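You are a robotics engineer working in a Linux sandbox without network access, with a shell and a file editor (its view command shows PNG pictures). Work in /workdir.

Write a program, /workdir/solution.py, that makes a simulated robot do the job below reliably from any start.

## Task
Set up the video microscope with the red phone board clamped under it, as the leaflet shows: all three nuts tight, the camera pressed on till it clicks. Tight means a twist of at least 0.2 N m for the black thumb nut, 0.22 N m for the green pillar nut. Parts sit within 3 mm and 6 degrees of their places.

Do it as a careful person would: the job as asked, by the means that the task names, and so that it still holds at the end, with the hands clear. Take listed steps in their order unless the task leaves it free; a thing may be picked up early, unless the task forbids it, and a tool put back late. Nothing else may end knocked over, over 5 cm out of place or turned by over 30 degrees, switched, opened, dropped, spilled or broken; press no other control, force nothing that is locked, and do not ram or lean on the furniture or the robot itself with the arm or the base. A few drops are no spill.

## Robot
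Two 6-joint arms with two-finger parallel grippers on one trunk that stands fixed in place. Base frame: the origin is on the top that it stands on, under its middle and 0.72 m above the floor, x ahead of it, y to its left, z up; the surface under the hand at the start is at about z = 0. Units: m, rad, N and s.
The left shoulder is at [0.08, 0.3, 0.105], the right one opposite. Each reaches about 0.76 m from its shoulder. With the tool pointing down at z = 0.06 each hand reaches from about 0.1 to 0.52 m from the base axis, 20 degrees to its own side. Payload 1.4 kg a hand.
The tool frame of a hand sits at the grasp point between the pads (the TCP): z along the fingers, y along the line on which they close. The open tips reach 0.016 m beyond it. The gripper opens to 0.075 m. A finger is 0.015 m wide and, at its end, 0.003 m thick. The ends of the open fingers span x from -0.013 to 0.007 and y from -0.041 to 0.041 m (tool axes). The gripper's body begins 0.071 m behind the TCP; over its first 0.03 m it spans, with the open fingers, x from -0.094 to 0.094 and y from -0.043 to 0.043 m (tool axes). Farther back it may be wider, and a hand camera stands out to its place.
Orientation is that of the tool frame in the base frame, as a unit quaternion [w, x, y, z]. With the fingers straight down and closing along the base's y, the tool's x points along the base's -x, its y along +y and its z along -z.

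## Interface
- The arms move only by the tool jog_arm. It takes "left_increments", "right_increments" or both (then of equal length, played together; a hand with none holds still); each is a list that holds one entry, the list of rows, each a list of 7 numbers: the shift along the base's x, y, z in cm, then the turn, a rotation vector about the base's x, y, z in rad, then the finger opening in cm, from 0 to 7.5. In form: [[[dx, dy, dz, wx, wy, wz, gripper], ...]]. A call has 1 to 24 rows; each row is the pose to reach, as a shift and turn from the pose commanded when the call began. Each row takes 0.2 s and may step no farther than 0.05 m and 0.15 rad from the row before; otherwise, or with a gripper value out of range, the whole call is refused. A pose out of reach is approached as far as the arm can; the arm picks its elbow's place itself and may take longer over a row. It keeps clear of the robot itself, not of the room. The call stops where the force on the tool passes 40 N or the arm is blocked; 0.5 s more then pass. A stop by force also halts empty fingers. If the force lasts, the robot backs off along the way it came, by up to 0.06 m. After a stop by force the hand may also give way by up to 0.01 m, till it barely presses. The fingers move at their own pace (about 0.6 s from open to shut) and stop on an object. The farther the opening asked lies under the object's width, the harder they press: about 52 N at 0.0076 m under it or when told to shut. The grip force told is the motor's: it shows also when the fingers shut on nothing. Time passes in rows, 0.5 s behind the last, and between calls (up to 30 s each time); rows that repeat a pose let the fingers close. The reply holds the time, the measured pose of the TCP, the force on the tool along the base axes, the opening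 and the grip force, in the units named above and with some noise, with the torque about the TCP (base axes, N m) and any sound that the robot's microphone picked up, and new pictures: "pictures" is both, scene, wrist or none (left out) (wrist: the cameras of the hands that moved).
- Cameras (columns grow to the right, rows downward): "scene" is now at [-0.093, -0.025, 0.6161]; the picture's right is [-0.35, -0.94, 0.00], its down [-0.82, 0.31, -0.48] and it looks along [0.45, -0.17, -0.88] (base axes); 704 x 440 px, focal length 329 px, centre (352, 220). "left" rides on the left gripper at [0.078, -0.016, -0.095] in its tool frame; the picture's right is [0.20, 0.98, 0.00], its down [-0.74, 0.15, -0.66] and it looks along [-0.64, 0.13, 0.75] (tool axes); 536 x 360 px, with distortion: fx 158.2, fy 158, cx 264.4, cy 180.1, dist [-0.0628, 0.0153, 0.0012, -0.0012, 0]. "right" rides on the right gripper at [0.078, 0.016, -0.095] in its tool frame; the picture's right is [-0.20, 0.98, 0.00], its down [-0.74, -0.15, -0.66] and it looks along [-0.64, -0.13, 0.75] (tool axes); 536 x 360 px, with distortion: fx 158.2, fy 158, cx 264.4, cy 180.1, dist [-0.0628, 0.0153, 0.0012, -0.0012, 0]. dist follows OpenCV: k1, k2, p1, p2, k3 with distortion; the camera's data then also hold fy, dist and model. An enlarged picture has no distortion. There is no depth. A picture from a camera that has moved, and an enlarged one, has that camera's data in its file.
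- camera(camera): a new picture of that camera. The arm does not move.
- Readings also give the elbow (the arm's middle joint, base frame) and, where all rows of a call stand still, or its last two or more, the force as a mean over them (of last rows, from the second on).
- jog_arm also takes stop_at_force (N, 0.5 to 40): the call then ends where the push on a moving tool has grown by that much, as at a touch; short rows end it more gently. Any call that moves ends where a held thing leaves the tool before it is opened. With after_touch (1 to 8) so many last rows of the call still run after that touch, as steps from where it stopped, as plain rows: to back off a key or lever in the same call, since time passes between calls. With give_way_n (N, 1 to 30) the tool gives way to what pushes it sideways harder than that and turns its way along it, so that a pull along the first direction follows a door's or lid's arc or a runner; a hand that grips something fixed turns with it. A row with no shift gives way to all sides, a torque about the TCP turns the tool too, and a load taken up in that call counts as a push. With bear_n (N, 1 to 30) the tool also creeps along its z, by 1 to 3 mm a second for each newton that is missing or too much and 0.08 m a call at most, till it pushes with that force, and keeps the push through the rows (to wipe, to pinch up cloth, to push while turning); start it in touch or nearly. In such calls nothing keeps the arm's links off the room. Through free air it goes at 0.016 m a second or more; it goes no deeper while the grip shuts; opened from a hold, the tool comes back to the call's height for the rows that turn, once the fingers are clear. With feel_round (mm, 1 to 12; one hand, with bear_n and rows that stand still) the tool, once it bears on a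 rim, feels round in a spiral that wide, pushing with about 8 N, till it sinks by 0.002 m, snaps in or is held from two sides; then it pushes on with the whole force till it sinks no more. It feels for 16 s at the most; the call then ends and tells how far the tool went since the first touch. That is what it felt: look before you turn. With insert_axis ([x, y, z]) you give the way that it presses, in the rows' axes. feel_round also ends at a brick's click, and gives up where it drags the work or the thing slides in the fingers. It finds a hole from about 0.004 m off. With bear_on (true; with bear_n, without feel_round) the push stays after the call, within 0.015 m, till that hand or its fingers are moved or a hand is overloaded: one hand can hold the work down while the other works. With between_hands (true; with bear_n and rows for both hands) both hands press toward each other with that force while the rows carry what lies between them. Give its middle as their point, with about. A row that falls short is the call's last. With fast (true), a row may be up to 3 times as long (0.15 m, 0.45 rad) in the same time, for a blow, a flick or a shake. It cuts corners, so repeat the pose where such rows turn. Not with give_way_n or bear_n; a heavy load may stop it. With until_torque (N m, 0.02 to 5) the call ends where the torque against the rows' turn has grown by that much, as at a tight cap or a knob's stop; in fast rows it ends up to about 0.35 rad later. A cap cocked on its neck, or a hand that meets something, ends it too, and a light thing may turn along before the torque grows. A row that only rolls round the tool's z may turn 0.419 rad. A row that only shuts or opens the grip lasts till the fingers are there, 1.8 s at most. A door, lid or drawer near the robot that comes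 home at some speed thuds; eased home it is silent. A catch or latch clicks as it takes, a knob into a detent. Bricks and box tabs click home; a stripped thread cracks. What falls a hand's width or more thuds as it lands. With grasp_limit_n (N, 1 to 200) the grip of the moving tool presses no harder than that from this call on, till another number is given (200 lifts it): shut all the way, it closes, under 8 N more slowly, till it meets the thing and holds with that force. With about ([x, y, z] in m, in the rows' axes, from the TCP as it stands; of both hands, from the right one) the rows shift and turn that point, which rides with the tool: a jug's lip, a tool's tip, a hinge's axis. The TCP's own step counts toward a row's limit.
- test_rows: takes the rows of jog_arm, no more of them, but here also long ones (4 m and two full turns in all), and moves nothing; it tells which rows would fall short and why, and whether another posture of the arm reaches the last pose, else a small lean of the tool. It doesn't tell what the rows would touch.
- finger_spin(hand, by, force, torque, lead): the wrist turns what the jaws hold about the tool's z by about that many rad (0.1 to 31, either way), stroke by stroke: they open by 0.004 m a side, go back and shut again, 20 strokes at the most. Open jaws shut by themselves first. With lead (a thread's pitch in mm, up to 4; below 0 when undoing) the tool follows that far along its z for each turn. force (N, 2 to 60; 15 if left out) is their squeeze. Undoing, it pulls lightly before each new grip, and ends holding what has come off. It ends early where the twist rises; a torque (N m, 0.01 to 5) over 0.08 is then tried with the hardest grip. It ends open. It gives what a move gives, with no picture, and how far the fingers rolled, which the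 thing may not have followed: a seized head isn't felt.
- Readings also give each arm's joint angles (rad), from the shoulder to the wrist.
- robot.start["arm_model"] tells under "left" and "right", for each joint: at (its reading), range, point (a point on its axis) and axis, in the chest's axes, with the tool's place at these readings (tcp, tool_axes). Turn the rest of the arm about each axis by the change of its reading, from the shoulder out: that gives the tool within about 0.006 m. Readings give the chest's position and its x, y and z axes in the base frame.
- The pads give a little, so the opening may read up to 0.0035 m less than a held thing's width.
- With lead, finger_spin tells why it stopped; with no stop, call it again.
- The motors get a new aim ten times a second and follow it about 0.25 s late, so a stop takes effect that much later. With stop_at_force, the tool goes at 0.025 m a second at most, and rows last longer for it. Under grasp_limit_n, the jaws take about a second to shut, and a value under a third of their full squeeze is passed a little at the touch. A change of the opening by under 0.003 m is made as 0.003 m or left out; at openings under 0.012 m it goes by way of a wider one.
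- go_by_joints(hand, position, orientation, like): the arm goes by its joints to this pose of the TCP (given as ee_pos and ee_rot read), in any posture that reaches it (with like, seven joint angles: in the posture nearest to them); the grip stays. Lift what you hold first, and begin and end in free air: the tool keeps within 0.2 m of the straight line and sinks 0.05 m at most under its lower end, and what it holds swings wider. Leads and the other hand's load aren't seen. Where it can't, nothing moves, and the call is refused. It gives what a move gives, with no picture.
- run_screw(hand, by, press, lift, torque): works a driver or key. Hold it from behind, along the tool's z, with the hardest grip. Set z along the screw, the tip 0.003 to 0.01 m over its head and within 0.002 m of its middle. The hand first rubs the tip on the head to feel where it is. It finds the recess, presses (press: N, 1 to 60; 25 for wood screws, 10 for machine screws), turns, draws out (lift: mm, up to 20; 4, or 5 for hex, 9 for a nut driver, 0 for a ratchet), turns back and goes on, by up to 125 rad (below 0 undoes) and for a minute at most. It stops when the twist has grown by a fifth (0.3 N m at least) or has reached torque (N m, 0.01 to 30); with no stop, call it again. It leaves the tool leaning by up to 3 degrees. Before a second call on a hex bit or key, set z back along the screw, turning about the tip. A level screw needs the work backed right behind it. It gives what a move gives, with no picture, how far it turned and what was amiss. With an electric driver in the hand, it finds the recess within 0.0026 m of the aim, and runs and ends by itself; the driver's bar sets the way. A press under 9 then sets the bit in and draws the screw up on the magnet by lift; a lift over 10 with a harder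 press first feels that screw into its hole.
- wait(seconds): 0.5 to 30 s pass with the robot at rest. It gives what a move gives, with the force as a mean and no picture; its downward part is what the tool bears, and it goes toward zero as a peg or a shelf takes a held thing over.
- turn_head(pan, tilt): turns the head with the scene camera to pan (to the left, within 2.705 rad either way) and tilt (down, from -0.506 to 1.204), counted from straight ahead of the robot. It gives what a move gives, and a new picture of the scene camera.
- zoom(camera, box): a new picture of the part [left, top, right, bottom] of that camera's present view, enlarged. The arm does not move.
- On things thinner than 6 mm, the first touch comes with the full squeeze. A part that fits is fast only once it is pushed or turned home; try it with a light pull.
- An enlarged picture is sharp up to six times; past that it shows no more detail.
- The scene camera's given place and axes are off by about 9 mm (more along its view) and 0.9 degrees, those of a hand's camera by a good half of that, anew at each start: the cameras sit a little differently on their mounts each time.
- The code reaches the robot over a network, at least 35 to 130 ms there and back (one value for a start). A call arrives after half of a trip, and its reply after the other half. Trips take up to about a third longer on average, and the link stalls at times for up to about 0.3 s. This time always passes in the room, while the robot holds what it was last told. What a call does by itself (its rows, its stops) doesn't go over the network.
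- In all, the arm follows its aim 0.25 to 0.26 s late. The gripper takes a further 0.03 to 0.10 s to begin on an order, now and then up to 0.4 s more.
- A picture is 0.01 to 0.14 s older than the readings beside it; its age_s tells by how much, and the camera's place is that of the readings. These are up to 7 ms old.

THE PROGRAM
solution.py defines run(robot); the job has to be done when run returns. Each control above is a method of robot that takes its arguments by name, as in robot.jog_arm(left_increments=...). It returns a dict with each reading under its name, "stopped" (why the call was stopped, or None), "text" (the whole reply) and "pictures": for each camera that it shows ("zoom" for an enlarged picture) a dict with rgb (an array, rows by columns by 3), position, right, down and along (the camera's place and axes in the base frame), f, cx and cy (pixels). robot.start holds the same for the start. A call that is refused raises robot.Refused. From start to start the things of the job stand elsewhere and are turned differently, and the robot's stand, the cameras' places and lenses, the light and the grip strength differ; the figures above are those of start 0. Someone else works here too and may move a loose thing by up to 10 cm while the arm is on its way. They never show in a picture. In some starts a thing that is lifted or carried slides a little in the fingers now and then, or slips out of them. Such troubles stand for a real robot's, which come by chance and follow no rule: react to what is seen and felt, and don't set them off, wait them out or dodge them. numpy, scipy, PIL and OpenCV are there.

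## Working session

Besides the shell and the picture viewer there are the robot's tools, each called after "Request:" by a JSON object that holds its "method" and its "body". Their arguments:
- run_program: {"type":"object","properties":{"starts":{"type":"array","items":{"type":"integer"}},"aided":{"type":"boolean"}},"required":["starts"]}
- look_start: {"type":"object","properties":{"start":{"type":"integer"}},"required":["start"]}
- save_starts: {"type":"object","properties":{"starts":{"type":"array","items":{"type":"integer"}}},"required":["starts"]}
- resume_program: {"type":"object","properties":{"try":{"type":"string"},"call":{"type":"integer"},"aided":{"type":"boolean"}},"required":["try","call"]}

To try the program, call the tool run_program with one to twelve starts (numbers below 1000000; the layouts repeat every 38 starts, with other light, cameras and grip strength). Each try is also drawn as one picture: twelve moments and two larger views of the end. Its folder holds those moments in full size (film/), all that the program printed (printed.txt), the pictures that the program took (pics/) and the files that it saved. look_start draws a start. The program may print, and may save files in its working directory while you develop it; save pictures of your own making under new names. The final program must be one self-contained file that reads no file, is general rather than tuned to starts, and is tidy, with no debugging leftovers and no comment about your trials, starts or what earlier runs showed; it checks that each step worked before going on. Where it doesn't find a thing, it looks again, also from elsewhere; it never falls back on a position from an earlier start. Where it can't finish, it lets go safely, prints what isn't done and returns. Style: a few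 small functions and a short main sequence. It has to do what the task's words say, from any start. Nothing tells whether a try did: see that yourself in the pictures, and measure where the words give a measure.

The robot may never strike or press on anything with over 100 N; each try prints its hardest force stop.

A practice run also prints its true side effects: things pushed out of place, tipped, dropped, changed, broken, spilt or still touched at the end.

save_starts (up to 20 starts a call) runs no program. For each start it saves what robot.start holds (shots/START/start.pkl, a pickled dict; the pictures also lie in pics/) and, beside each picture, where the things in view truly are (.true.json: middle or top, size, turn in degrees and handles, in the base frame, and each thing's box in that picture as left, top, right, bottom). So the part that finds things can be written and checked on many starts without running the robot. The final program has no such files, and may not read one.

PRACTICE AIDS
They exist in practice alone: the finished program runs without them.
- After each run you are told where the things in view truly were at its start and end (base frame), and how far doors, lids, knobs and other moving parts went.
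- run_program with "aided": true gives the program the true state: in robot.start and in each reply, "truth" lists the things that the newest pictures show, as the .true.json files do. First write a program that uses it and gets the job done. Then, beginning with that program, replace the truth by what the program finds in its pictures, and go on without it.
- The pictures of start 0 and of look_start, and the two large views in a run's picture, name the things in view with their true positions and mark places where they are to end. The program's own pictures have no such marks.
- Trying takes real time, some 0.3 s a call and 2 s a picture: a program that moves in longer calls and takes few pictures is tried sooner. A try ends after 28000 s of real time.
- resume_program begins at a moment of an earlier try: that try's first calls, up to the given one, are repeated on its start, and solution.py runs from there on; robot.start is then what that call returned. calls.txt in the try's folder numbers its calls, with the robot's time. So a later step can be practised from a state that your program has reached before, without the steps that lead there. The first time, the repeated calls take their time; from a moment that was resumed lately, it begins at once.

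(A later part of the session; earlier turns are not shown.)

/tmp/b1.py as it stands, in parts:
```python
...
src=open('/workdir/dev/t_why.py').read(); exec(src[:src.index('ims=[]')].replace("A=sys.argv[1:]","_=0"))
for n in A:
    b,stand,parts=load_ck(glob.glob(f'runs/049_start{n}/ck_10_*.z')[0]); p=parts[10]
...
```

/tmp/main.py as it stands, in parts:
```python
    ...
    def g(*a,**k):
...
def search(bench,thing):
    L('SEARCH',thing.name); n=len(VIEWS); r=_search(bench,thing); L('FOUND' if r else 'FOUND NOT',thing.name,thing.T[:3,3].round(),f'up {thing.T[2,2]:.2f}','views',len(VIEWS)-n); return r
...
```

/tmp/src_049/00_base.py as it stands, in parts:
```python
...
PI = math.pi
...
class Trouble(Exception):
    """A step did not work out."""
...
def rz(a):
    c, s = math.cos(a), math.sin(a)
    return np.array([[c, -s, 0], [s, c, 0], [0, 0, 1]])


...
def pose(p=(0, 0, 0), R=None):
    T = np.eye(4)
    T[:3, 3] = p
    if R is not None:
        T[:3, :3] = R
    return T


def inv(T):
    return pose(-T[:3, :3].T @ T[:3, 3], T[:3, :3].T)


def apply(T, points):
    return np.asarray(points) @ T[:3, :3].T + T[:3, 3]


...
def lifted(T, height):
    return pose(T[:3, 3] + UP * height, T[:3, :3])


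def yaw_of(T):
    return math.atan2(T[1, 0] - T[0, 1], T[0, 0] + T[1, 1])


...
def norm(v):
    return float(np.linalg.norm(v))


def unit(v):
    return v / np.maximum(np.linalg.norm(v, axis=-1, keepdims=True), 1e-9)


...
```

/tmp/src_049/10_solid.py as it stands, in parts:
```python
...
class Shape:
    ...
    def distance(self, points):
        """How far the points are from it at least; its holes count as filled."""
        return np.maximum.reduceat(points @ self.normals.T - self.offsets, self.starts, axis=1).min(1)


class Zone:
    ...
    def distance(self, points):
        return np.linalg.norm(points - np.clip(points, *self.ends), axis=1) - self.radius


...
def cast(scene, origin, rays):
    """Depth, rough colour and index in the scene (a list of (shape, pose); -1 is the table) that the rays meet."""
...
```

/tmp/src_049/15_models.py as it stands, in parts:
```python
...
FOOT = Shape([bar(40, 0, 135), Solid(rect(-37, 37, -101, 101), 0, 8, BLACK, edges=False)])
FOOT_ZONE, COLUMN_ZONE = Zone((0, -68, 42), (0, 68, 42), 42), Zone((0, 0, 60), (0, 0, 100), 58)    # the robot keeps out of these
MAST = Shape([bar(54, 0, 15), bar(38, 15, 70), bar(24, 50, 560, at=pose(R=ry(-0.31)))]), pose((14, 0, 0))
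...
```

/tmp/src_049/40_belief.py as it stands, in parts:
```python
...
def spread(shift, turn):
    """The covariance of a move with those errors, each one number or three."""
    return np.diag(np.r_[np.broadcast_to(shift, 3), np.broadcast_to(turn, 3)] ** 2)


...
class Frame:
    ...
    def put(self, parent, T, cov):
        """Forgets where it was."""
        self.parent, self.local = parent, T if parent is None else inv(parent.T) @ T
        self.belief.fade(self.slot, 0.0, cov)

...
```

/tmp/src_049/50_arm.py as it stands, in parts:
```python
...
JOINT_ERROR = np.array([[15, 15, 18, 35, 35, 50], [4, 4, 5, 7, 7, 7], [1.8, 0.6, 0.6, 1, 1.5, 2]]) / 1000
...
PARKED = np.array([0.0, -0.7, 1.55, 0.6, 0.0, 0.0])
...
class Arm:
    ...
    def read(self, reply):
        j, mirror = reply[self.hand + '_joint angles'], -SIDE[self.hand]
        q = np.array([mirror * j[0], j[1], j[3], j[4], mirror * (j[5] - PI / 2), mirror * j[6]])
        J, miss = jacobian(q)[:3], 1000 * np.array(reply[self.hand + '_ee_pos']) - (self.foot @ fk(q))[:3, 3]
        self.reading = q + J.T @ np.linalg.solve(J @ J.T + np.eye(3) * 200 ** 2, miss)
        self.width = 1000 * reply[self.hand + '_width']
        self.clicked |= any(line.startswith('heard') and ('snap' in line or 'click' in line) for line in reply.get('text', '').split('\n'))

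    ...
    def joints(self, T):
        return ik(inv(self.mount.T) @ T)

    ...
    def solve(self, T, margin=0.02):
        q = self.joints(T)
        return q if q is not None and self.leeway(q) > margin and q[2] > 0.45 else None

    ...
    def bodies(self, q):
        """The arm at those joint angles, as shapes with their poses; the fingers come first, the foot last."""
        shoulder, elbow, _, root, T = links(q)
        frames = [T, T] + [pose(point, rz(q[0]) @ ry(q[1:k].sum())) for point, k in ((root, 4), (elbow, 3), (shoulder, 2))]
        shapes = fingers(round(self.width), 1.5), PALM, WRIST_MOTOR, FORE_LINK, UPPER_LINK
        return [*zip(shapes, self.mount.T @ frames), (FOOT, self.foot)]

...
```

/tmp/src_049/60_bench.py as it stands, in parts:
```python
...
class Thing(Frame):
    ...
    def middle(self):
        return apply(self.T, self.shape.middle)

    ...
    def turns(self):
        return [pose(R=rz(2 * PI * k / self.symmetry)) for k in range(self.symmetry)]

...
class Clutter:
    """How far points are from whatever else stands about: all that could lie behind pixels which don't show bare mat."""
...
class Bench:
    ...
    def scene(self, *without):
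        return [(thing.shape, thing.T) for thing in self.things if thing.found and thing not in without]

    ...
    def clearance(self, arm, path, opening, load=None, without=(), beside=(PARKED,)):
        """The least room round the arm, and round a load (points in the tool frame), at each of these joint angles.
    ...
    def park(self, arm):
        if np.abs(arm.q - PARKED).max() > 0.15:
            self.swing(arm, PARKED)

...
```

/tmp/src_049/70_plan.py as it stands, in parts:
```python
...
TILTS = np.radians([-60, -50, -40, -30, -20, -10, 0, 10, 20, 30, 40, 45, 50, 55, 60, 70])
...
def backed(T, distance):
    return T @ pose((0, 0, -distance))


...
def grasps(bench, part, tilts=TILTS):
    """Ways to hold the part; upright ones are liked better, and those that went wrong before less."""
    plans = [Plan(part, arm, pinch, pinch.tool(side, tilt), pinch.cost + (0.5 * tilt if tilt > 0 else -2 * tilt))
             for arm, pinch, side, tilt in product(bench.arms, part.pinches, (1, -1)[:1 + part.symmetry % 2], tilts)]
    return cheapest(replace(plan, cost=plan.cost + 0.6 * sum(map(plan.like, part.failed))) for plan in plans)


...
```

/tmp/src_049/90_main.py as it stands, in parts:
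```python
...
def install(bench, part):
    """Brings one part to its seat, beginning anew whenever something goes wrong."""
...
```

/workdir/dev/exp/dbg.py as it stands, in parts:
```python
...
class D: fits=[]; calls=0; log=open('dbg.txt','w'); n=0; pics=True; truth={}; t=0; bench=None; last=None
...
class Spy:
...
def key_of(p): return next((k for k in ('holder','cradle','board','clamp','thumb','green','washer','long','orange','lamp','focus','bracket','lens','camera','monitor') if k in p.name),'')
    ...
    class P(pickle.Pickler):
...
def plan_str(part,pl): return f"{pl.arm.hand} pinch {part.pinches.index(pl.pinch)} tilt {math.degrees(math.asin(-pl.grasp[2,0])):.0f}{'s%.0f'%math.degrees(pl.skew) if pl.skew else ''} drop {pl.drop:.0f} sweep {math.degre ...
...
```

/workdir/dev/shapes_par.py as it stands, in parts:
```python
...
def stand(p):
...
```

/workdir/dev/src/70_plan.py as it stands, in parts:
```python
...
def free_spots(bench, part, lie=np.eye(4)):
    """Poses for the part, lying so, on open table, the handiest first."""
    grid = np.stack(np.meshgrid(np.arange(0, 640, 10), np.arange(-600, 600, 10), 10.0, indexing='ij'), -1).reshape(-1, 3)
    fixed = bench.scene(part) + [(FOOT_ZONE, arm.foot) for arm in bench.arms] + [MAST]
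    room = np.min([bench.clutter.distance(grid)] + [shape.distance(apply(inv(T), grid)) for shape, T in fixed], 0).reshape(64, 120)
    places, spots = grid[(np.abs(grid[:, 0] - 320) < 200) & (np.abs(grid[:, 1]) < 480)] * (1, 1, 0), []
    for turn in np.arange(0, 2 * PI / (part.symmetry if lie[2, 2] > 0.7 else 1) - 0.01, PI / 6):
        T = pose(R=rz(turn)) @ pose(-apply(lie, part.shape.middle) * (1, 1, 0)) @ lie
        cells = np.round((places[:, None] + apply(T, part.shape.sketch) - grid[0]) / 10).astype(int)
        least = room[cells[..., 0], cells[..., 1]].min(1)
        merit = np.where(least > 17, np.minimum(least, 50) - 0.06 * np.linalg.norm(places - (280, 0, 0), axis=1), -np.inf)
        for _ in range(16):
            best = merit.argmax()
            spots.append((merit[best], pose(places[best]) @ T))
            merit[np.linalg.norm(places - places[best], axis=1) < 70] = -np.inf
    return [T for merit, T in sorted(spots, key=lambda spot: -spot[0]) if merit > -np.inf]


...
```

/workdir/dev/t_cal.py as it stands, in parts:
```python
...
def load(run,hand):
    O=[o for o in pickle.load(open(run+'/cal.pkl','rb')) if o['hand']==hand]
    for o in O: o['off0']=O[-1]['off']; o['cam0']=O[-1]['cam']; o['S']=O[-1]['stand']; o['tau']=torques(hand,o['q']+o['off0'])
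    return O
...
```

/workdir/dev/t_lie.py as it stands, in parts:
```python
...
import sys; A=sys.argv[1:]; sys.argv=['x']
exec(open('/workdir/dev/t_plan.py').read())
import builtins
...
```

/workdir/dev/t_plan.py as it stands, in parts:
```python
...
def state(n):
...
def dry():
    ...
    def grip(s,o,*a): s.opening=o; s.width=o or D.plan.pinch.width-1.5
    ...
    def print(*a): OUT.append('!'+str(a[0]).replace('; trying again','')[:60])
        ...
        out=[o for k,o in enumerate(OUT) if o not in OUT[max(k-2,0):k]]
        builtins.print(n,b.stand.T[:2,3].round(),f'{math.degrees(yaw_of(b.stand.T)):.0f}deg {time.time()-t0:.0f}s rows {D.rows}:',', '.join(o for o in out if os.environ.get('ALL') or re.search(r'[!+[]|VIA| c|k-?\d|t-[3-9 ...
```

```bash
cd /workdir; cat dev/t_find.py | head -30; sed -i "s#^for n in A:#def load_ck(f): return restore(Rob(),base64.b64encode(open(f,'rb').read()))\nfor n in A:#" /tmp/b1.py; OMP_NUM_THREADS=1 python3 /tmp/b1.py 21 24 28 27 2>&1 | cut -c1-420
```

```text
# offline survey on saved views: t_find.py runs/X ...
exec(open('/workdir/dev/lib.py').read())
os.chdir('/tmp'); exec(open('/workdir/dev/exp/dbg.py').read()); os.chdir('/workdir'); D.pics=False
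import resource
class Rob: pass
def offline(run):
    o=pickle.load(open(run+'/views.pkl','rb')); truth=sum((v['truth'] for v in o),[]); o=[v for v in o if v.get('cam','scene')=='scene'][:2]
    r=Rob(); r.start=pickle.load(open('/workdir/shots/0/start.pkl','rb')); b=Bench(r); add_kit(b); parts=b.parts; views=iter(o)
    for a,q in zip(b.arms,o[0]['q']): a.reading=a.aim=q
    def mosaic(pan,pts,*a):
        v=next(views); T=v['T']
        V=View(dict(rgb=cv2.imdecode(v['rgb'],1)[:,:,::-1].copy(),f=v['f'],cx=v['centre'][0]+.5,cy=v['centre'][1]+.5,position=T[:3,3]/1000,right=T[:3,0],down=T[:3,1],along=T[:3,2])); b.head.recall(V); return V
    b.head.mosaic=mosaic
    return b,parts,[truth_pose(t) for t in truth if t['name'] in TRUTH]
def surveys_of(b): return [Survey(b.head,b.head.mosaic(0,0),b.robot_bodies()) for _ in range(2)]
if __name__=='__main__':
  _sight=sight
  for run in sys.argv[1:]:
    b,parts,truth=offline(run); out=[]; t0=time.time(); M={}
    def sight(bench,thing,survey):
        r=_sight(bench,thing,survey); M.setdefault(thing,[]).append(r); return r
    survey_table(b); S=b.surveys
    for p in [b.stand]+parts:
        c=[T for n,T in truth if n==key_of(p)]; flag=''; m=max(M[p],key=lambda r:r[0])
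        if not p.found: flag='!MISSED'+(f'({min(norm(T[:3,3]-m[1].T[:3,3]) for T in c):.0f},sc{m[1].score:.2f})' if c and m[1] else '')
        elif c:
            T=min(c,key=lambda T:norm(T[:3,3]-p.T[:3,3])); s=2*PI/p.symmetry; e=norm(T[:3,3]-p.T[:3,3]); y=math.degrees((yaw_of(p.T)-yaw_of(T)+s/2)%s-s/2)
            if e>28 or (abs(y)>5 and p.symmetry<9): flag=f'!BAD({e:.0f},{y:.0f})'
        elif p is not b.stand: flag='?'
        if flag or m[0]<0.52 or os.environ.get('ALL'): out.append(f'{(key_of(p) or "stand")[:4]} {100*m[0]:.0f}'+flag)
21 stand [ 277. -182.] [('left', array([23.,  5., 16.,  2., 28.,  9.])), ('right', array([  2.,   1.,   2., -41., -22., -26.]))]
  seatings ['left pinch 0 tilt 55 drop 0 sweep 0 cost 1.2', 'left pinch 0 tilt 60 drop 0 sweep 0 cost 1.3', 'left pinch 0 tilt 70 drop 0 sweep 0 cost 1.4', 'left pinch 1 tilt 70 drop 0 sweep 0 cost 2.0']
  0.91 left pinch 1 tilt 70 dro side -1.0 joint 4 at 1 q2 1.10 room 0.6 ('stand', 'ball90') [-0.86  0.5   1.44  0.07  0.65  0.26]
  0.88 left pinch 0 tilt 60 dro side -1.0 joint 3 at 3 q2 0.98 room 2.4 ('focus', 'ball13') [-0.87  0.57  0.98  0.66  0.59  0.38]
  0.85 left pinch 0 tilt 70 dro side -1.0 joint 4 at 1 q2 1.33 room 2.2 ('focus', 'ball13') [-0.8   0.37  1.62  0.04  0.71  0.3 ]
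  0.74 left pinch 2 tilt 70 dro side -1.0 joint 2 at 3 q2 0.79 room -8.3 ('stand', 'ball93') [-0.95  0.78  0.79  0.41  0.57  0.22]
  0.65 left pinch 0 tilt 55 dro side -1.0 joint 3 at 3 q2 0.72 room 2.4 ('focus', 'ball13') [-0.88  0.69  0.72  0.89  0.55  0.42]
  0.53 left pinch 1 tilt 60 dro side -1.0 joint 2 at 3 q2 0.58 room -0.2 ('stand', 'ball93') [-0.92  0.81  0.58  0.8   0.55  0.34]
  -0.05 right pinch 0 tilt -50 d side -1.0 joint 3 at 3 q2 1.56 room 2.2 ('focus', 'ball23') [-0.13  0.21  1.56  1.55 -0.86  1.35]
  -0.07 right pinch 0 tilt -60 d side -1.0 joint 3 at 3 q2 1.63 room -0.5 ('focus', 'ball23') [-0.16  0.25  1.63  1.56 -1.02  1.23]
  -0.07 right pinch 0 tilt -40 d side -1.0 joint 3 at 3 q2 1.47 room 2.7 ('focus', 'ball11') [-0.08  0.19  1.47  1.57 -0.7   1.45]
  -0.11 right pinch 0 tilt -30 d side -1.0 joint 3 at 3 q2 1.38 room 2.6 ('focus', 'ball11') [-0.02  0.19  1.38  1.6  -0.53  1.53]
  -0.11 right pinch 0 tilt 50 dr side 1.0 joint 3 at 3 q2 1.31 room 2.5 ('focus', 'ball10') [ 0.05  0.19  1.31  1.61 -0.88 -1.52]
  -0.12 right pinch 0 tilt 45 dr side 1.0 joint 3 at 3 q2 1.27 room 2.5 ('focus', 'ball10') [ 0.09  0.19  1.27  1.61 -0.79 -1.46]
  -0.12 right pinch 0 tilt 55 dr side 1.0 joint 3 at 3 q2 1.35 room 2.5 ('focus', 'ball10') [ 0.01  0.19  1.35  1.61 -0.96 -1.58]
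  -0.13 right pinch 0 tilt 40 dr side 1.0 joint 3 at 3 q2 1.22 room 2.5 ('focus', 'ball10') [ 0.13  0.2   1.22  1.62 -0.7  -1.41]
  -0.14 right pinch 0 tilt 60 dr side 1.0 joint 3 at 3 q2 1.39 room 2.5 ('focus', 'ball10') [-0.03  0.2   1.39  1.63 -1.05 -1.65]
  -0.15 right pinch 0 tilt -20 d side -1.0 joint 3 at 3 q2 1.29 room 2.3 ('focus', 'ball11') [ 0.06  0.2   1.29  1.65 -0.35  1.62]
24 stand [ 275. -184.] [('left', array([ 15.,  -0.,  -2., -16.,  33.,   7.])), ('right', array([  1.,  -3.,  -4., -60.,   4., -15.]))]
  seatings ['left pinch 0 tilt 55 drop 0 sweep 0 cost 1.1', 'left pinch 0 tilt 60 drop 0 sweep 0 cost 1.2', 'left pinch 0 tilt 70 drop 0 sweep 0 cost 1.3', 'left pinch 1 tilt 70 drop 0 sweep 0 cost 2.0']
  0.90 left pinch 1 tilt 70 dro side -1.0 joint 4 at 1 q2 1.04 room 0.6 ('stand', 'ball89') [-0.86  0.51  1.4   0.1   0.66  0.28]
  0.84 left pinch 0 tilt 70 dro side -1.0 joint 4 at 1 q2 1.28 room 2.8 ('focus', 'ball13') [-0.79  0.39  1.58  0.07  0.72  0.32]
  0.82 left pinch 0 tilt 60 dro side -1.0 joint 3 at 3 q2 0.91 room 2.9 ('focus', 'ball13') [-0.86  0.61  0.91  0.7   0.6   0.39]
  0.68 left pinch 2 tilt 70 dro side -1.0 joint 2 at 3 q2 0.71 room -8.3 ('stand', 'ball93') [-0.94  0.82  0.71  0.46  0.58  0.23]
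  0.57 left pinch 0 tilt 55 dro side -1.0 joint 2 at 3 q2 0.62 room 3.0 ('focus', 'ball13') [-0.88  0.74  0.62  0.95  0.56  0.44]
  0.37 left pinch 1 tilt 60 dro side -1.0 joint 2 at 3 q2 0.41 room -0.2 ('stand', 'ball93') [-0.92  0.9   0.41  0.89  0.56  0.35]
  -0.08 right pinch 0 tilt -50 d side -1.0 joint 3 at 3 q2 1.53 room 2.7 ('focus', 'ball23') [-0.14  0.23  1.53  1.55 -0.86  1.35]
  -0.09 right pinch 0 tilt -60 d side -1.0 joint 3 at 3 q2 1.60 room 0.0 ('focus', 'ball23') [-0.17  0.27  1.6   1.57 -1.02  1.23]
  -0.10 right pinch 0 tilt -40 d side -1.0 joint 3 at 3 q2 1.44 room 3.4 ('focus', 'ball11') [-0.09  0.21  1.44  1.57 -0.7   1.45]
  -0.13 right pinch 0 tilt -30 d side -1.0 joint 3 at 3 q2 1.35 room 3.2 ('focus', 'ball11') [-0.03  0.2   1.35  1.61 -0.53  1.53]
  -0.14 right pinch 0 tilt 50 dr side 1.0 joint 3 at 3 q2 1.28 room 3.2 ('focus', 'ball10') [ 0.04  0.21  1.28  1.62 -0.87 -1.52]
  -0.15 right pinch 0 tilt 45 dr side 1.0 joint 3 at 3 q2 1.24 room 3.2 ('focus', 'ball10') [ 0.08  0.21  1.24  1.62 -0.79 -1.46]
  -0.15 right pinch 0 tilt 55 dr side 1.0 joint 3 at 3 q2 1.32 room 3.2 ('focus', 'ball10') [ 0.    0.21  1.32  1.62 -0.96 -1.58]
  -0.16 right pinch 0 tilt 40 dr side 1.0 joint 3 at 3 q2 1.19 room 3.1 ('focus', 'ball10') [ 0.12  0.22  1.19  1.63 -0.7  -1.42]
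  -0.16 right pinch 0 tilt 60 dr side 1.0 joint 3 at 3 q2 1.36 room 3.2 ('focus', 'ball10') [-0.03  0.21  1.36  1.64 -1.05 -1.65]
  -0.18 right pinch 0 tilt -20 d side -1.0 joint 3 at 3 q2 1.25 room 3.0 ('focus', 'ball11') [ 0.05  0.22  1.25  1.66 -0.35  1.62]
28 stand [ 276. -185.] [('left', array([  -4.,   -2.,   -4., -110.,   12.,    3.])), ('right', array([ -8.,   9.,   9., -31.,  -6.,  45.]))]
  seatings ['left pinch 0 tilt 60 drop 0 sweep 0 cost 1.2', 'left pinch 0 tilt 70 drop 0 sweep 0 cost 1.4', 'left pinch 1 tilt 70 drop 0 sweep 0 cost 2.0', 'right pinch 0 tilt -40 drop 0 sweep 0 cost 2.9', 'right pinch 0 tilt -50 drop 0 sweep 0 cost 3.4']
  0.85 left pinch 1 tilt 70 dro side -1.0 joint 4 at 1 q2 0.90 room 0.6 ('stand', 'ball89') [-0.83  0.59  1.3   0.14  0.7   0.3 ]
  0.79 left pinch 0 tilt 70 dro side -1.0 joint 4 at 1 q2 1.17 room 2.4 ('focus', 'ball13') [-0.76  0.46  1.49  0.11  0.76  0.34]
  0.65 left pinch 0 tilt 60 dro side -1.0 joint 2 at 3 q2 0.74 room 2.5 ('focus', 'ball13') [-0.83  0.71  0.74  0.78  0.63  0.42]
  0.37 left pinch 2 tilt 70 dro side -1.0 joint 2 at 3 q2 0.40 room -8.3 ('stand', 'ball94') [-0.92  0.99  0.4   0.61  0.62  0.25]
  -0.03 right pinch 0 tilt -50 d side -1.0 joint 3 at 3 q2 1.58 room 2.3 ('focus', 'ball23') [-0.14  0.2   1.58  1.54 -0.86  1.36]
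  -0.04 right pinch 0 tilt -60 d side -1.0 joint 3 at 3 q2 1.66 room -0.4 ('focus', 'ball23') [-0.18  0.25  1.66  1.54 -1.02  1.24]
  -0.05 right pinch 0 tilt -40 d side -1.0 joint 3 at 3 q2 1.50 room 2.9 ('focus', 'ball11') [-0.09  0.18  1.5   1.56 -0.7   1.46]
  -0.09 right pinch 0 tilt -30 d side -1.0 joint 3 at 3 q2 1.40 room 2.7 ('focus', 'ball11') [-0.03  0.18  1.4   1.59 -0.53  1.54]
  -0.09 right pinch 0 tilt 50 dr side 1.0 joint 3 at 3 q2 1.33 room 2.7 ('focus', 'ball10') [ 0.04  0.18  1.33  1.59 -0.88 -1.5 ]
  -0.09 right pinch 0 tilt 55 dr side 1.0 joint 3 at 3 q2 1.37 room 2.7 ('focus', 'ball10') [ 0.    0.18  1.37  1.6  -0.96 -1.56]
  -0.09 right pinch 0 tilt 45 dr side 1.0 joint 3 at 3 q2 1.29 room 2.7 ('focus', 'ball10') [ 0.08  0.19  1.29  1.6  -0.79 -1.45]
  -0.11 right pinch 0 tilt 40 dr side 1.0 joint 3 at 3 q2 1.25 room 2.7 ('focus', 'ball10') [ 0.12  0.2   1.25  1.61 -0.7  -1.4 ]
  -0.11 right pinch 0 tilt 60 dr side 1.0 joint 3 at 3 q2 1.41 room 2.7 ('focus', 'ball10') [-0.04  0.19  1.41  1.61 -1.05 -1.63]
  -0.14 right pinch 0 tilt -20 d side -1.0 joint 3 at 3 q2 1.31 room 2.5 ('focus', 'ball11') [ 0.05  0.19  1.31  1.64 -0.35  1.63]
  -0.14 right pinch 0 tilt 30 dr side 1.0 joint 3 at 3 q2 1.15 room 2.6 ('focus', 'ball10') [ 0.21  0.23  1.15  1.65 -0.52 -1.32]
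  -0.17 right pinch 1 tilt -40 d side -1.0 joint 3 at 3 q2 1.43 room 14.8 ('focus', 'ball12') [-0.23  0.24  1.43  1.68 -0.68  1.28]
27 stand [ 275. -185.] [('left', array([  3.,   8.,   1.,  25.,   7., -35.])), ('right', array([  1.,  12.,   2.,   3.,   5., -19.]))]
  seatings ['left pinch 0 tilt 55 drop 0 sweep 0 cost 1.2', 'left pinch 0 tilt 60 drop 0 sweep 0 cost 1.2', 'left pinch 0 tilt 70 drop 0 sweep 0 cost 1.4', 'left pinch 1 tilt 70 drop 0 sweep 0 cost 2.0', 'right pinch 0 tilt -30 drop 0 sweep 0 cost 2.5', 'right pinch 0 tilt -40 drop 0 sweep 0 cost 2.7', 'right pinch 0 tilt -50 drop 0 sweep 0 cost 3.3']
  0.90 left pinch 0 tilt 60 dro side -1.0 joint 3 at 3 q2 0.97 room 2.5 ('focus', 'ball13') [-0.88  0.58  0.97  0.66  0.6   0.38]
  0.89 left pinch 1 tilt 70 dro side -1.0 joint 4 at 1 q2 1.09 room 0.6 ('stand', 'ball89') [-0.87  0.49  1.44  0.07  0.66  0.26]
  0.83 left pinch 0 tilt 70 dro side -1.0 joint 4 at 1 q2 1.33 room 2.4 ('focus', 'ball13') [-0.81  0.37  1.62  0.04  0.72  0.3 ]
  0.75 left pinch 2 tilt 70 dro side -1.0 joint 2 at 3 q2 0.78 room -8.3 ('stand', 'ball93') [-0.96  0.78  0.78  0.41  0.58  0.21]
  0.66 left pinch 0 tilt 55 dro side -1.0 joint 3 at 3 q2 0.71 room 2.6 ('focus', 'ball13') [-0.89  0.69  0.71  0.9   0.55  0.42]
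  0.52 left pinch 1 tilt 60 dro side -1.0 joint 2 at 3 q2 0.56 room -0.2 ('stand', 'ball93') [-0.93  0.82  0.56  0.81  0.55  0.34]
  -0.01 right pinch 0 tilt -50 d side -1.0 joint 3 at 3 q2 1.60 room 2.3 ('focus', 'ball23') [-0.15  0.18  1.6   1.55 -0.86  1.34]
  -0.02 right pinch 0 tilt -60 d side -1.0 joint 3 at 3 q2 1.68 room -0.4 ('focus', 'ball23') [-0.18  0.23  1.68  1.56 -1.02  1.21]
  -0.03 right pinch 0 tilt -40 d side -1.0 joint 3 at 3 q2 1.52 room 2.9 ('focus', 'ball11') [-0.1   0.16  1.52  1.56 -0.7   1.44]
  -0.06 right pinch 0 tilt -30 d side -1.0 joint 3 at 3 q2 1.43 room 2.8 ('focus', 'ball11') [-0.03  0.15  1.43  1.59 -0.53  1.53]
  -0.07 right pinch 0 tilt 50 dr side 1.0 joint 3 at 3 q2 1.36 room 2.8 ('focus', 'ball10') [ 0.04  0.16  1.36  1.6  -0.88 -1.52]
  -0.07 right pinch 0 tilt 45 dr side 1.0 joint 3 at 3 q2 1.32 room 2.7 ('focus', 'ball10') [ 0.08  0.16  1.32  1.6  -0.79 -1.46]
  -0.07 right pinch 0 tilt 55 dr side 1.0 joint 3 at 3 q2 1.40 room 2.7 ('focus', 'ball10') [-0.    0.16  1.4   1.61 -0.96 -1.58]
  -0.08 right pinch 0 tilt 40 dr side 1.0 joint 3 at 3 q2 1.27 room 2.7 ('focus', 'ball10') [ 0.12  0.17  1.27  1.61 -0.7  -1.41]
  -0.09 right pinch 0 tilt 60 dr side 1.0 joint 3 at 3 q2 1.43 room 2.7 ('focus', 'ball10') [-0.04  0.17  1.43  1.63 -1.05 -1.65]
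  -0.10 right pinch 0 tilt -20 d side -1.0 joint 3 at 3 q2 1.33 room 2.5 ('focus', 'ball11') [ 0.04  0.17  1.33  1.64 -0.35  1.62]
```

```bash
cd /workdir; for n in $(seq 0 28); do f=$(ls runs/*_start$n/ck_0_*.z 2>/dev/null | tail -1); echo -n "$n:${f:5:3}:$(grep -h -m1 STAND $(dirname ${f:-x/x})/dbg.txt 2>/dev/null| sed 's/.*STAND//') "; done; echo; awk -F'[][ ]' '$2>=576 && $2<=600' runs/049_start28/dbg.txt | cut -c1-180; du -sh runs; df -h /workdir | tail -1
```

```text
0:041: [276. -88.] 0 1:048: [ 274. -385.] 0 2:040: [ 282. -130.] 0 3:040: [276. -81.] 1 4:048: [ 279. -135.] 0 5:048: [ 178. -180.] 0 6:048: [276. -88.] 0 7:048: [ 278. -183.] 0 8:043: [277. -80.] 1 9:041: [281. -82.] 0 10:048: [275. -90.] -1 11:048: [276.  12.] -1 12:040: [276.  14.] 0 13:045: [275. -86.] 0 14:048: [276. -85.] 0 15:041: [280.   9.] -2 16:043: [276. 113.] 0 17:045: [275. -85.] 0 18:045: [280. -89.] -1 19:045: [277. 112.] 0 20:049: [ 278. -135.] 0 21:049: [ 278. -183.] 1 22:049: [ 278. -183.] 0 23:049: [ 277. -135.] 0 24:049: [ 276. -183.] 0 25:049: [277. -85.] 0 26:049: [279. -86.] 0 27:049: [ 273. -190.] -1 28:049: [ 277. -184.] 0 
[576 1123s] see#378 s stand: ok sc 0.96 n 406 moved (0.0 0.0 0.1 | 0.0 0.1 0.0) sd (0.2 0.2 0.2 | 0.2 0.2 0.2) px/mm 1.5
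[576 1123s] see#379 s ring lamp: ok sc 0.88 n 415 moved (-0.1 -0.2 -0.2 | 0.1 0.1 0.1) sd (0.2 0.3 0.4 | 0.3 0.3 0.3) px/mm 1.5
[576 1123s] RESULT ring lamp True (0.3 -0.1 0.4 | -0.2 -1.8 0.1)
[576 1123s] CHECKPOINT 8 576
[576 1123s] ===== orange spacer right pinch 0 tilt 40s-26 drop 0 sweep 0 cost 4.1 STOPOVER [280.   0.] from [ 601. -145.   -0.] cpu 5
[579 1136s]   grip (65.5,) width 65.3 squeeze 0.0
[581 1142s] see#380 r orange spacer: ok sc 0.95 n 197 moved (2.1 -0.7 1.9 | -0.2 -0.7 -0.9) sd (2.9 3.1 3.1 | 0.4 0.6 1.3) px/mm 4.5
[582 1145s]   settle r 1 calls, miss (0.3 -1.6 -0.9 | 0.0 0.0 0.1) F [0.7 0.1 0.5] sag 
[583 1145s] see#381 r orange spacer: ok sc 0.97 n 198 moved (-0.6 1.3 0.6 | 0.0 0.1 0.6) sd (1.4 1.9 0.8 | 0.3 0.3 1.2) px/mm 5.5
[584 1148s]   settle r 1 calls, miss (0.3 -0.1 -0.5 | 0.1 0.1 0.0) F [-0.4 -0.4 -1.2] sag 
[585 1149s]   grip (0, 200) width 37.7 squeeze 53.9
[587 1151s] see#382 r orange spacer: ok sc 0.94 n 227 moved (-0.5 -0.7 1.1 | -0.2 0.2 -0.5) sd (2.6 3.1 4.1 | 2.7 2.7 2.6) px/mm 5.7
[588 1151s] see#383 s orange spacer: ok sc 0.75 n 21 moved (0.3 1.5 0.2 | 0.3 -0.2 1.6) sd (1.2 1.8 0.8 | 0.3 0.3 0.7) px/mm 2.1
[588 1151s] in hand (0.2 -0.0 -1.0 | -17.1 0.1 -20.1)
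[591 1161s] see#384 r orange spacer: ok sc 0.94 n 223 moved (-0.1 -0.0 0.0 | -0.1 -0.1 -0.5) sd (0.8 0.4 0.3 | 0.3 0.3 0.5) px/mm 5.7
[592 1164s]   settle r 1 calls, miss (-0.0 -1.8 -1.1 | -0.3 -0.1 0.1) F [-0.5  0.4 -0.3] sag 
[595 1168s]   grip (38,) width 38.5 squeeze 3.8
[596 1170s] ===== orange spacer right pinch 0 tilt 20 drop 36 sweep 0 cost 1.3  from [283.   1.   0.] cpu 0
[598 1173s]   grip (43,) width 42.4 squeeze 0.1
[600 1175s] see#385 r orange spacer: NO sc 0.01 n 200 moved (-0.4 -0.3 0.8 | 0.1 -0.1 0.0) sd (3.4 3.7 2.2 | 0.5 0.5 2.6) px/mm 4.2
[600 1175s] TROUBLE the orange spacer is not where it was; trying again in ['fetch', 'make_sure']
13G	runs
/dev/vda        252G   15G   67G  18% /
```

```bash
cd /workdir; for n in 1 4 5 6 7 10 11 14 20 21 22 23 24 25 26 27 28; do cp $(ls runs/*_start$n/ck_0_*.z | tail -1) dev/cache/$n.z; done
cat > dev/t_fast.py <<'E'
# fast dry runs (no routes): t_fast.py SEED JITTER N...   JITTER 0 = the layout as it is
import sys; A=sys.argv[1:]; sys.argv=['x']
exec(open('/workdir/dev/t_plan.py').read())
import builtins
def shuffle(b,rng,size):
    for p in b.parts:
        if p.rest or not p.found: continue
        for _ in range(30):
            T=pose(p.middle*(1,1,0)+rng.normal(0,size,3)*(1,1,0),rz(rng.uniform(0,2*PI)))@pose(-p.shape.middle*(1,1,0)); P=apply(T,p.shape.points); c=apply(T,p.shape.middle)
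            if c[0]>90 and min(norm(c[:2]-a.foot[:2,3]) for a in b.arms)<630 and b.clutter.distance(P).min()>15 and min(s.distance(apply(inv(U),P)).min() for s,U in b.scene(p)+[(FOOT,a.foot) for a in b.arms]+[MAST])>18:
                p.put(None,T,spread(.3,.003)); break
def teleport():
    global attend
    def swing(s,arm,q): arm.reading=arm.aim=q-arm.offset; arm.sag=np.zeros(6)
    def travel(s,arm,q,opening=None):
        s.park(arm.other); swing(s,arm,q)
        if opening: arm.grip(opening)
    Bench.swing,Bench.travel=swing,travel; attend=lambda b,p:None
def make(seed,jit,n):
    b,parts=state(n); rng=np.random.default_rng([seed,int(n)])
    for a in b.arms: a.errors[:6]=rng.normal(0,1.3,6)*JOINT_ERROR[0]; a.reading=a.aim=PARKED-a.offset
    if jit: shuffle(b,rng,jit)
    return b,parts
if A:
    for n in A[2:]: state(n)
    dry(); teleport(); ONLY=eval(os.environ.get('ONLY','range(16)'))
    for n in A[2:]:
        b,parts=make(int(A[0]),float(A[1]),n); OUT=[]; t0=time.time(); D.rows=0
        for k,p in enumerate(parts):
            try:
                if k not in ONLY: raise Trouble('')
                if not p.found: OUT.append(key_of(p)+' unknown'); raise Trouble('')
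                at=f'{p.middle[:2].round()} {math.degrees(yaw_of(p.T)):.0f}'; install(b,p)
            except (Trouble,Hopeless) as t:
                if str(t): OUT.append('!!'+str(t)+at)
                p.put(p.seat.host,p.seat.T,spread(.3,.003)); p.seated=p.found=True; [setattr(a,'held',None) for a in b.arms]
        out=[o for k,o in enumerate(OUT) if o not in OUT[max(k-2,0):k]]
        builtins.print(A[0],A[1],n,b.stand.T[:2,3].round(),f'{time.time()-t0:.0f}s {len(OUT)}:',', '.join(o for o in out if os.environ.get('ALL') or re.search(r'[!+[]|VIA| c|k-?\d|t-[3-9]|t70',o)),flush=True)
E
export OMP_NUM_THREADS=1; (python3 dev/t_fast.py 1 0 21 22 24 > /tmp/f1.txt 2>&1 &  python3 dev/t_fast.py 1 0 28 7 5 > /tmp/f2.txt 2>&1; wait); cat /tmp/f1.txt /tmp/f2.txt | cut -c1-700
```

```text
1 0 21 [ 278. -183.] 44s 19: crad r0t10k-14 VIA, lamp r0t0 VIA, brac r0t0 VIA, brac r0t-30 c3.2, moni l1t70
1 0 22 [ 278. -183.] 33s 17: !!no hand can take the teal cradle as it lies[602. 138.] 9, !!no hand can take the orange spacer as it lies[665. -50.] 64, brac r0t-20 c2.4, wash r0t-30, moni r3t20 VIA, moni l1t70
1 0 24 [ 276. -183.] 42s 20: crad l0t0 VIA, clam l0t0 VIA, brac r0t0 VIA, moni r0t50 VIA, moni l1t70
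1 0 28 [ 277. -184.] 33s 18: boar r0t45 c2.4, oran r0t40k-26 c4.1 VIA, moni r0t55k-14 c2.7 VIA, moni l1t70
1 0 7 [ 278. -183.] 31s 16: wash r0t-30, moni l1t70
1 0 5 [ 178. -180.] 33s 19: clam l0t0 VIA, thum r0t40 VIA, oran r0t-20 VIA
```

```bash
cd /workdir; cat > dev/t_why.py <<'E'
# why can't part K be taken: t_why.py SEED:JIT:N:K ...
import sys; B=sys.argv[1:]; sys.argv=['x']
exec(open('/workdir/dev/t_fast.py').read())
def blame(b,arm,path,opening,without=()):
    balls=np.array([arm.balls(q,opening) for q in path]); r=balls[...,3]+np.minimum(.3*balls[...,3],5); P=balls[...,:3].reshape(-1,3); r=r.ravel()
    o={'table':P[:,2]+6-r,'clutter':b.clutter.distance(P)+6-r,'foot':FOOT_ZONE.distance(apply(inv(arm.foot),P))-r-4,'mast':MAST[0].distance(apply(inv(MAST[1]),P))-r-4}
    for t in b.things:
        if t.found and t not in without: o[key_of(t) or t.name]=np.minimum(o.get(key_of(t),99),t.shape.distance(apply(inv(t.T),P))-r)
    k=min(o,key=lambda k:o[k].min()); return k,round(o[k].min(),1),'ball%d'%(o[k].argmin()%balls.shape[1]),int(o[k].argmin()//balls.shape[1])
def top(b,p,R=170):
    c=p.middle; g=np.stack(np.meshgrid(np.linspace(R,-R,340),np.linspace(R,-R,340),indexing='ij'),-1)+c[:2]; P=np.c_[g.reshape(-1,2),np.zeros(340*340)]
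    eye=np.r_[c[:2],20000]; _,col,own=cast(b.scene()+[a.bodies(PARKED)[-1] for a in b.arms]+[MAST],eye,unit(P-eye)); h=b.clutter.height[tuple(np.round((P-Clutter.CORNER)/10).astype(int)[:,:2].T)]
    col[h>0]=0.5*col[h>0]+0.5*np.c_[np.minimum(100+h*19,255),0*h,0*h][h>0]; im=col.reshape(340,340,3)[:,:,::-1].astype('u1').copy(); return im
def why(b,p):
    res=[]
    for pl in grasps(b,p,TILTS):
      for skew in (0,.25,-.25,.45,-.45):
        for turn in p.turns()[::max(1,p.symmetry//12)]:
            pl=replace(pl,skew=skew); tool=p.T@turn@pl.approach; poses=[tool,backed(tool,16),backed(tool,32),lifted(tool,32)]; path=[pl.arm.solve(T) for T in poses]
            if any(q is None for q in path): continue
            path=[pl.arm.joints(lifted(T,2.)) for T in poses]
            res.append((b.clearance(pl.arm,path,pl.opening).min(),plan_str(p,pl)[:28],blame(b,pl.arm,path,pl.opening)))
    res.sort(key=lambda r:-r[0]); builtins.print(p.name,p.T[:2,3].round(),round(math.degrees(yaw_of(p.T))),'reachable',len(res))
    for r in res[:5]: builtins.print('    %.1f'%r[0],*r[1:])
if B:
  ims=[]
  for a in B:
    seed,jit,n,k=a.split(':'); b,parts=make(int(seed),float(jit),n); p=parts[int(k)]
    for q in parts[:int(k)]: q.put(q.seat.host,q.seat.T,spread(.3,.003)); q.seated=q.found=True
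    why(b,p); im=top(b,p); cv2.putText(im,a,(4,16),0,0.6,(255,255,255),2); ims.append(im)
  while len(ims)%4: ims.append(ims[0]*0)
  cv2.imwrite('m.png',np.vstack([np.hstack(ims[k:k+4]) for k in range(0,len(ims),4)]))
E
export OMP_NUM_THREADS=1; python3 dev/t_why.py 1:0:22:0 1:0:22:8 1:0:28:8 1:0:28:15
```

```text
teal cradle [602. 138.] 9 reachable 20
    -7.4 left pinch 0 tilt 40s26 drop ('clutter', np.float64(-7.4), 'ball105', 2)
    -14.6 left pinch 0 tilt 45s26 drop ('clutter', np.float64(-14.6), 'ball105', 2)
    -17.0 left pinch 0 tilt 50s26 drop ('clutter', np.float64(-17.0), 'ball105', 2)
    -19.5 left pinch 0 tilt 40s14 drop ('clutter', np.float64(-19.5), 'ball105', 2)
    -25.3 left pinch 0 tilt 55s26 drop ('clutter', np.float64(-25.3), 'ball7', 2)
orange spacer [665. -50.] 64 reachable 26
    -13.0 left pinch 0 tilt 60s-14 dro ('table', np.float64(-13.0), 'ball107', 0)
    -20.9 right pinch 0 tilt 60s14 dro ('monitor', np.float64(-20.9), 'ball107', 2)
    -21.2 right pinch 0 tilt 55s14 dro ('monitor', np.float64(-21.2), 'ball107', 2)
    -21.3 left pinch 0 tilt 60 drop 0  ('monitor', np.float64(-21.3), 'ball107', 2)
    -21.8 right pinch 0 tilt 60 drop 0 ('clutter', np.float64(-21.8), 'ball105', 2)
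orange spacer [ 603. -144.] -14 reachable 57
    0.6 right pinch 0 tilt 40s-26 dr ('monitor', np.float64(0.6), 'ball56', 0)
    -1.5 right pinch 0 tilt 45s-26 dr ('clutter', np.float64(-1.5), 'ball6', 2)
    -9.2 right pinch 0 tilt 50s-26 dr ('clutter', np.float64(-9.2), 'ball6', 2)
    -12.9 right pinch 0 tilt 50s26 dro ('monitor', np.float64(-12.9), 'ball56', 0)
    -13.0 right pinch 0 tilt 60s-26 dr ('table', np.float64(-13.0), 'ball107', 0)
monitor [607. -55.] -15 reachable 80
    6.4 right pinch 2 tilt 50s-26 dr ('monitor', np.float64(6.4), 'ball34', 1)
    6.3 right pinch 2 tilt 55s-26 dr ('monitor', np.float64(6.3), 'ball34', 1)
    6.2 right pinch 5 tilt 50s-26 dr ('monitor', np.float64(6.2), 'ball73', 0)
    6.0 right pinch 2 tilt 50s-14 dr ('monitor', np.float64(6.0), 'ball19', 2)
    5.7 right pinch 2 tilt 55s-14 dr ('monitor', np.float64(5.7), 'ball55', 0)
```

View /workdir/m.png

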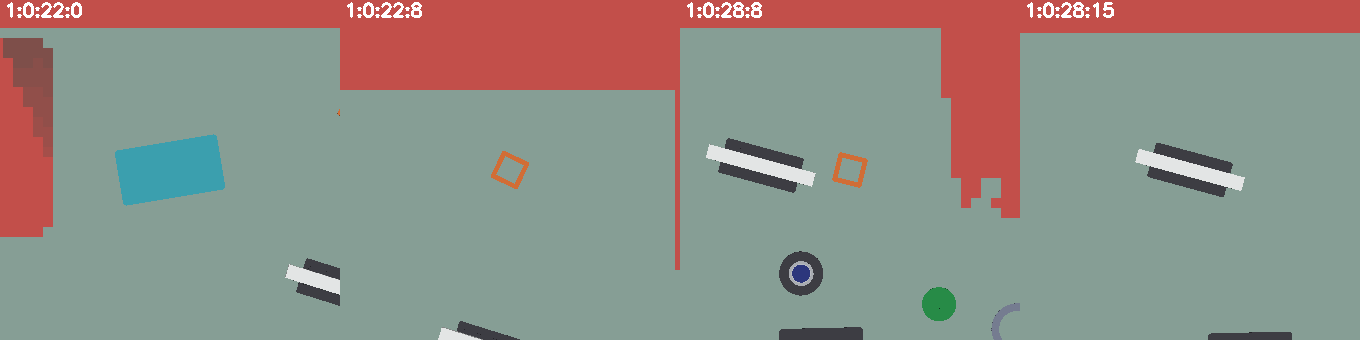

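Request:
{"method": "look_start", "body": {"start": 22}}

```text
time: 0.0
left_ee_pos: [0.3972, 0.2965, 0.1122]
left_ee_rot: [-0.01, 0.0, 1.0, -0.003]
left_ft_force: [-1.0, -0.4, 0.7]
left_torque: [0.0, 0.02, -0.01]
left_width: 0.075
left_grasp_force: 0.0
left_joint angles: [0.007, 0.447, 0.0, 1.33, 1.386, 1.566, 0.007]
left_elbow: [0.1939, 0.2988, 0.343]
right_ee_pos: [0.3987, -0.296, 0.1188]
right_ee_rot: [-0.015, -0.002, 1.0, 0.003]
right_ft_force: [-0.7, -0.3, -0.4]
right_torque: [0.04, -0.02, 0.03]
right_width: 0.075
right_grasp_force: 0.0
right_joint angles: [0.007, 0.464, 0.0, 1.281, 1.426, 1.564, 0.003]
right_elbow: [0.1981, -0.2989, 0.3409]
chest position: [-0.0, 0.0002, 0.1051]
chest axes: [[1.0, 0.0, 0.0], [0.0, 1.0, 0.0], [0.0, 0.0, 1.0]]
head pan, tilt: [-0.438, 0.902]
pictures: runs/050_start22/pics/000_scene.png, runs/050_start22/pics/000_right.png, runs/050_start22/pics/000_left.png
```

View /workdir/runs/050_start22/pics/000_scene.png

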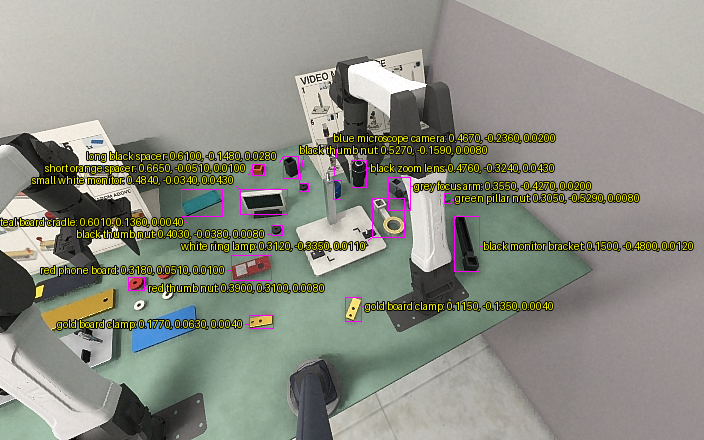

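```bash
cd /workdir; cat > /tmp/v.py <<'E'
import pickle,cv2,numpy as np
V=pickle.load(open('/workdir/runs/049_start22/views.pkl','rb'))
im=cv2.imdecode(V[0]['rgb'],1); cv2.imwrite('/workdir/m.png',im[0:900,500:2100])
E
python3 /tmp/v.py
```

```text
(no output)
```

View /workdir/m.png

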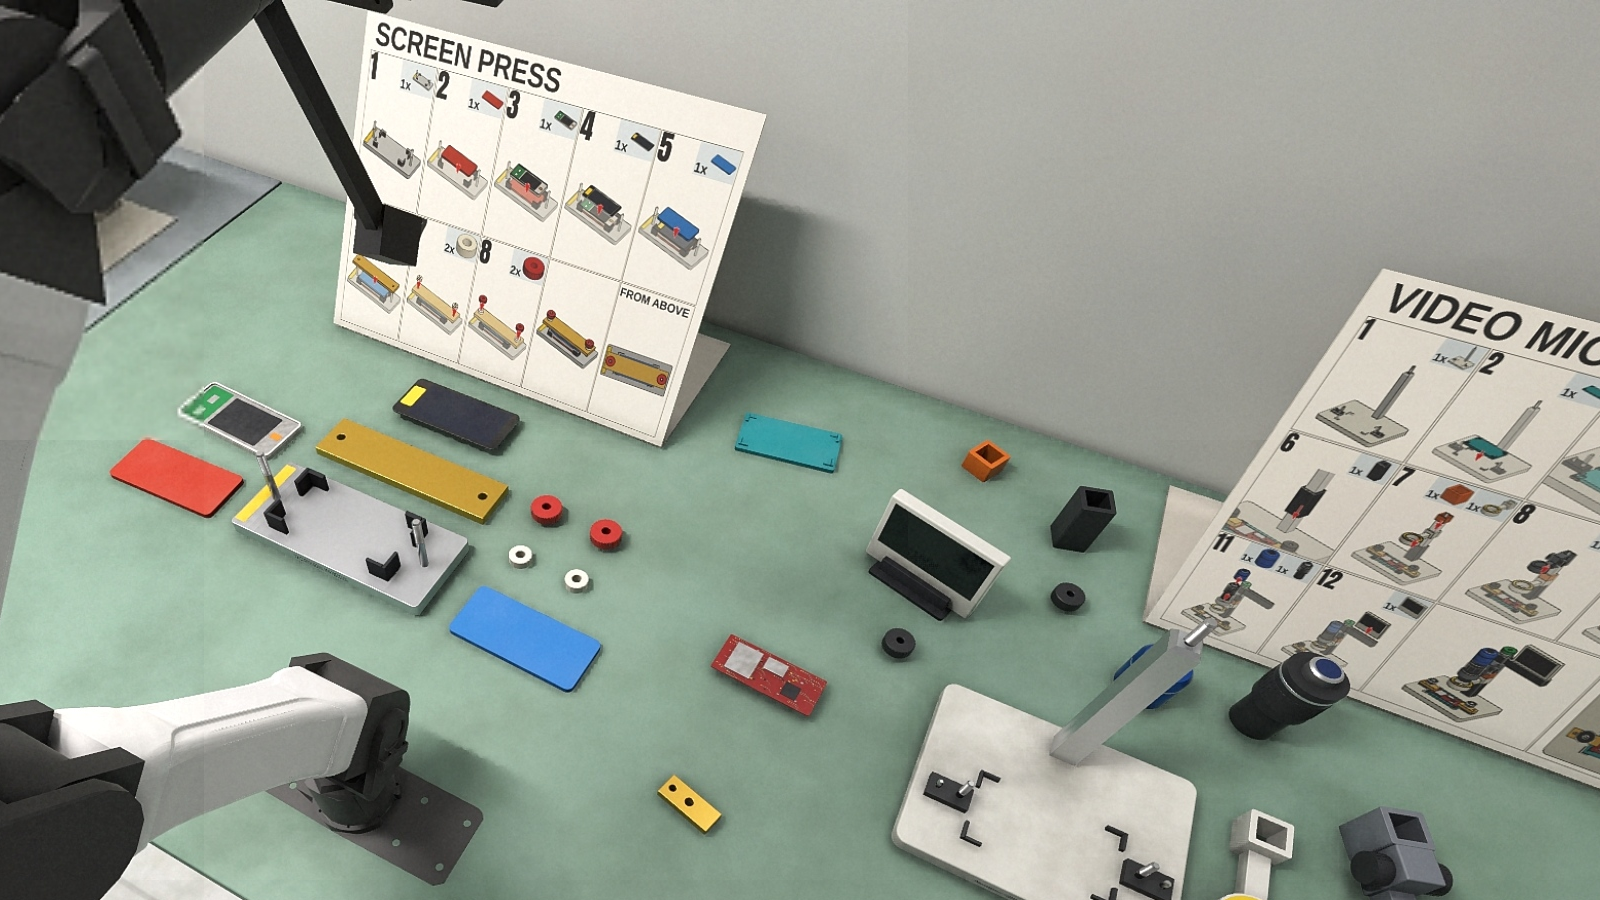

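```bash
cd /workdir; cat > /tmp/v.py <<'E'
import pickle,cv2,numpy as np
np.set_printoptions(precision=1,suppress=True)
V=pickle.load(open('/workdir/runs/049_start22/views.pkl','rb')); v=V[0]; T=v['T']
def ray(u): d=np.r_[(np.array(u)+(500,0)-v['centre'])/v['f'],1]; return T[:3,:3]@d
def lev(u): d=ray(u); return T[:3,3]-d*T[2,3]/d[2]
a,b=lev((335,323)),lev((664,443)); e=(b-a)/np.linalg.norm(b-a); print(a,b,np.linalg.norm(b-a))
for foot,u in ((b,(766,114)),(a,(368,12))):
    d=ray(u); t=(foot-T[:3,3])@e/(d@e); p=T[:3,3]+t*d; w=p-foot; print(p,np.degrees(np.arctan2(np.hypot(*w[:2]),w[2])))
print('back foot',lev((730,343)))
a,b=lev((1146,622)),lev((1599,790)); e=(b-a)/np.linalg.norm(b-a); print(a,b); d=ray((1385,269)); t=(a-T[:3,3])@e/(d@e); p=T[:3,3]+t*d; w=p-a; print(p,np.degrees(np.arctan2(np.hypot(*w[:2]),w[2])),lev((1170,487)), 'wall',lev((900,402)))
E
python3 /tmp/v.py
cat > /tmp/c.py <<'E'
import sys; sys.argv=['x']
exec(open('/workdir/dev/t_fast.py').read())
ims=[]
for n in '1 4 5 6 7 10 11 14 20 21 22 23 24 25 26 27 28'.split():
    b,parts=state(n); h=b.clutter.height[30:125,20:200]; im=np.full((*h.shape,3),200,'u1'); im[h>0]=np.c_[0*h[h>0],np.clip(250-h[h>0]*25,0,255),0*h[h>0]+200]
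    for t in b.things:
        for c in ((apply(t.T,t.shape.points)-Clutter.CORNER)/10).round().astype(int)[::5]:
            if t.found: im[c[0]-30,c[1]-20]=(255,0,0)
    im=cv2.resize(im[::-1,::-1],None,fx=2,fy=2,interpolation=0); cv2.putText(im,n,(4,16),0,0.6,(255,255,255),2); ims.append(im)
while len(ims)%4: ims.append(ims[0]*0)
cv2.imwrite('m.png',np.vstack([np.hstack(ims[k:k+4]) for k in range(0,len(ims),4)]))
E
python3 /tmp/c.py
```

```text
[543.7 678.2   0. ] [546.7 258.    0. ] 420.2614002302682
[694.1 259.  257.2] 29.83436860147891
[693.3 679.3 259.2] 29.99507426793343
back foot [731. 260.   0.]
[ 546.3 -215.9    0. ] [ 546.2 -554.8    0. ]
[ 694.7 -215.9  257.4] 29.975656141957273 [ 732.6 -212.2    0. ] wall [726.3  60.8   0. ]
```

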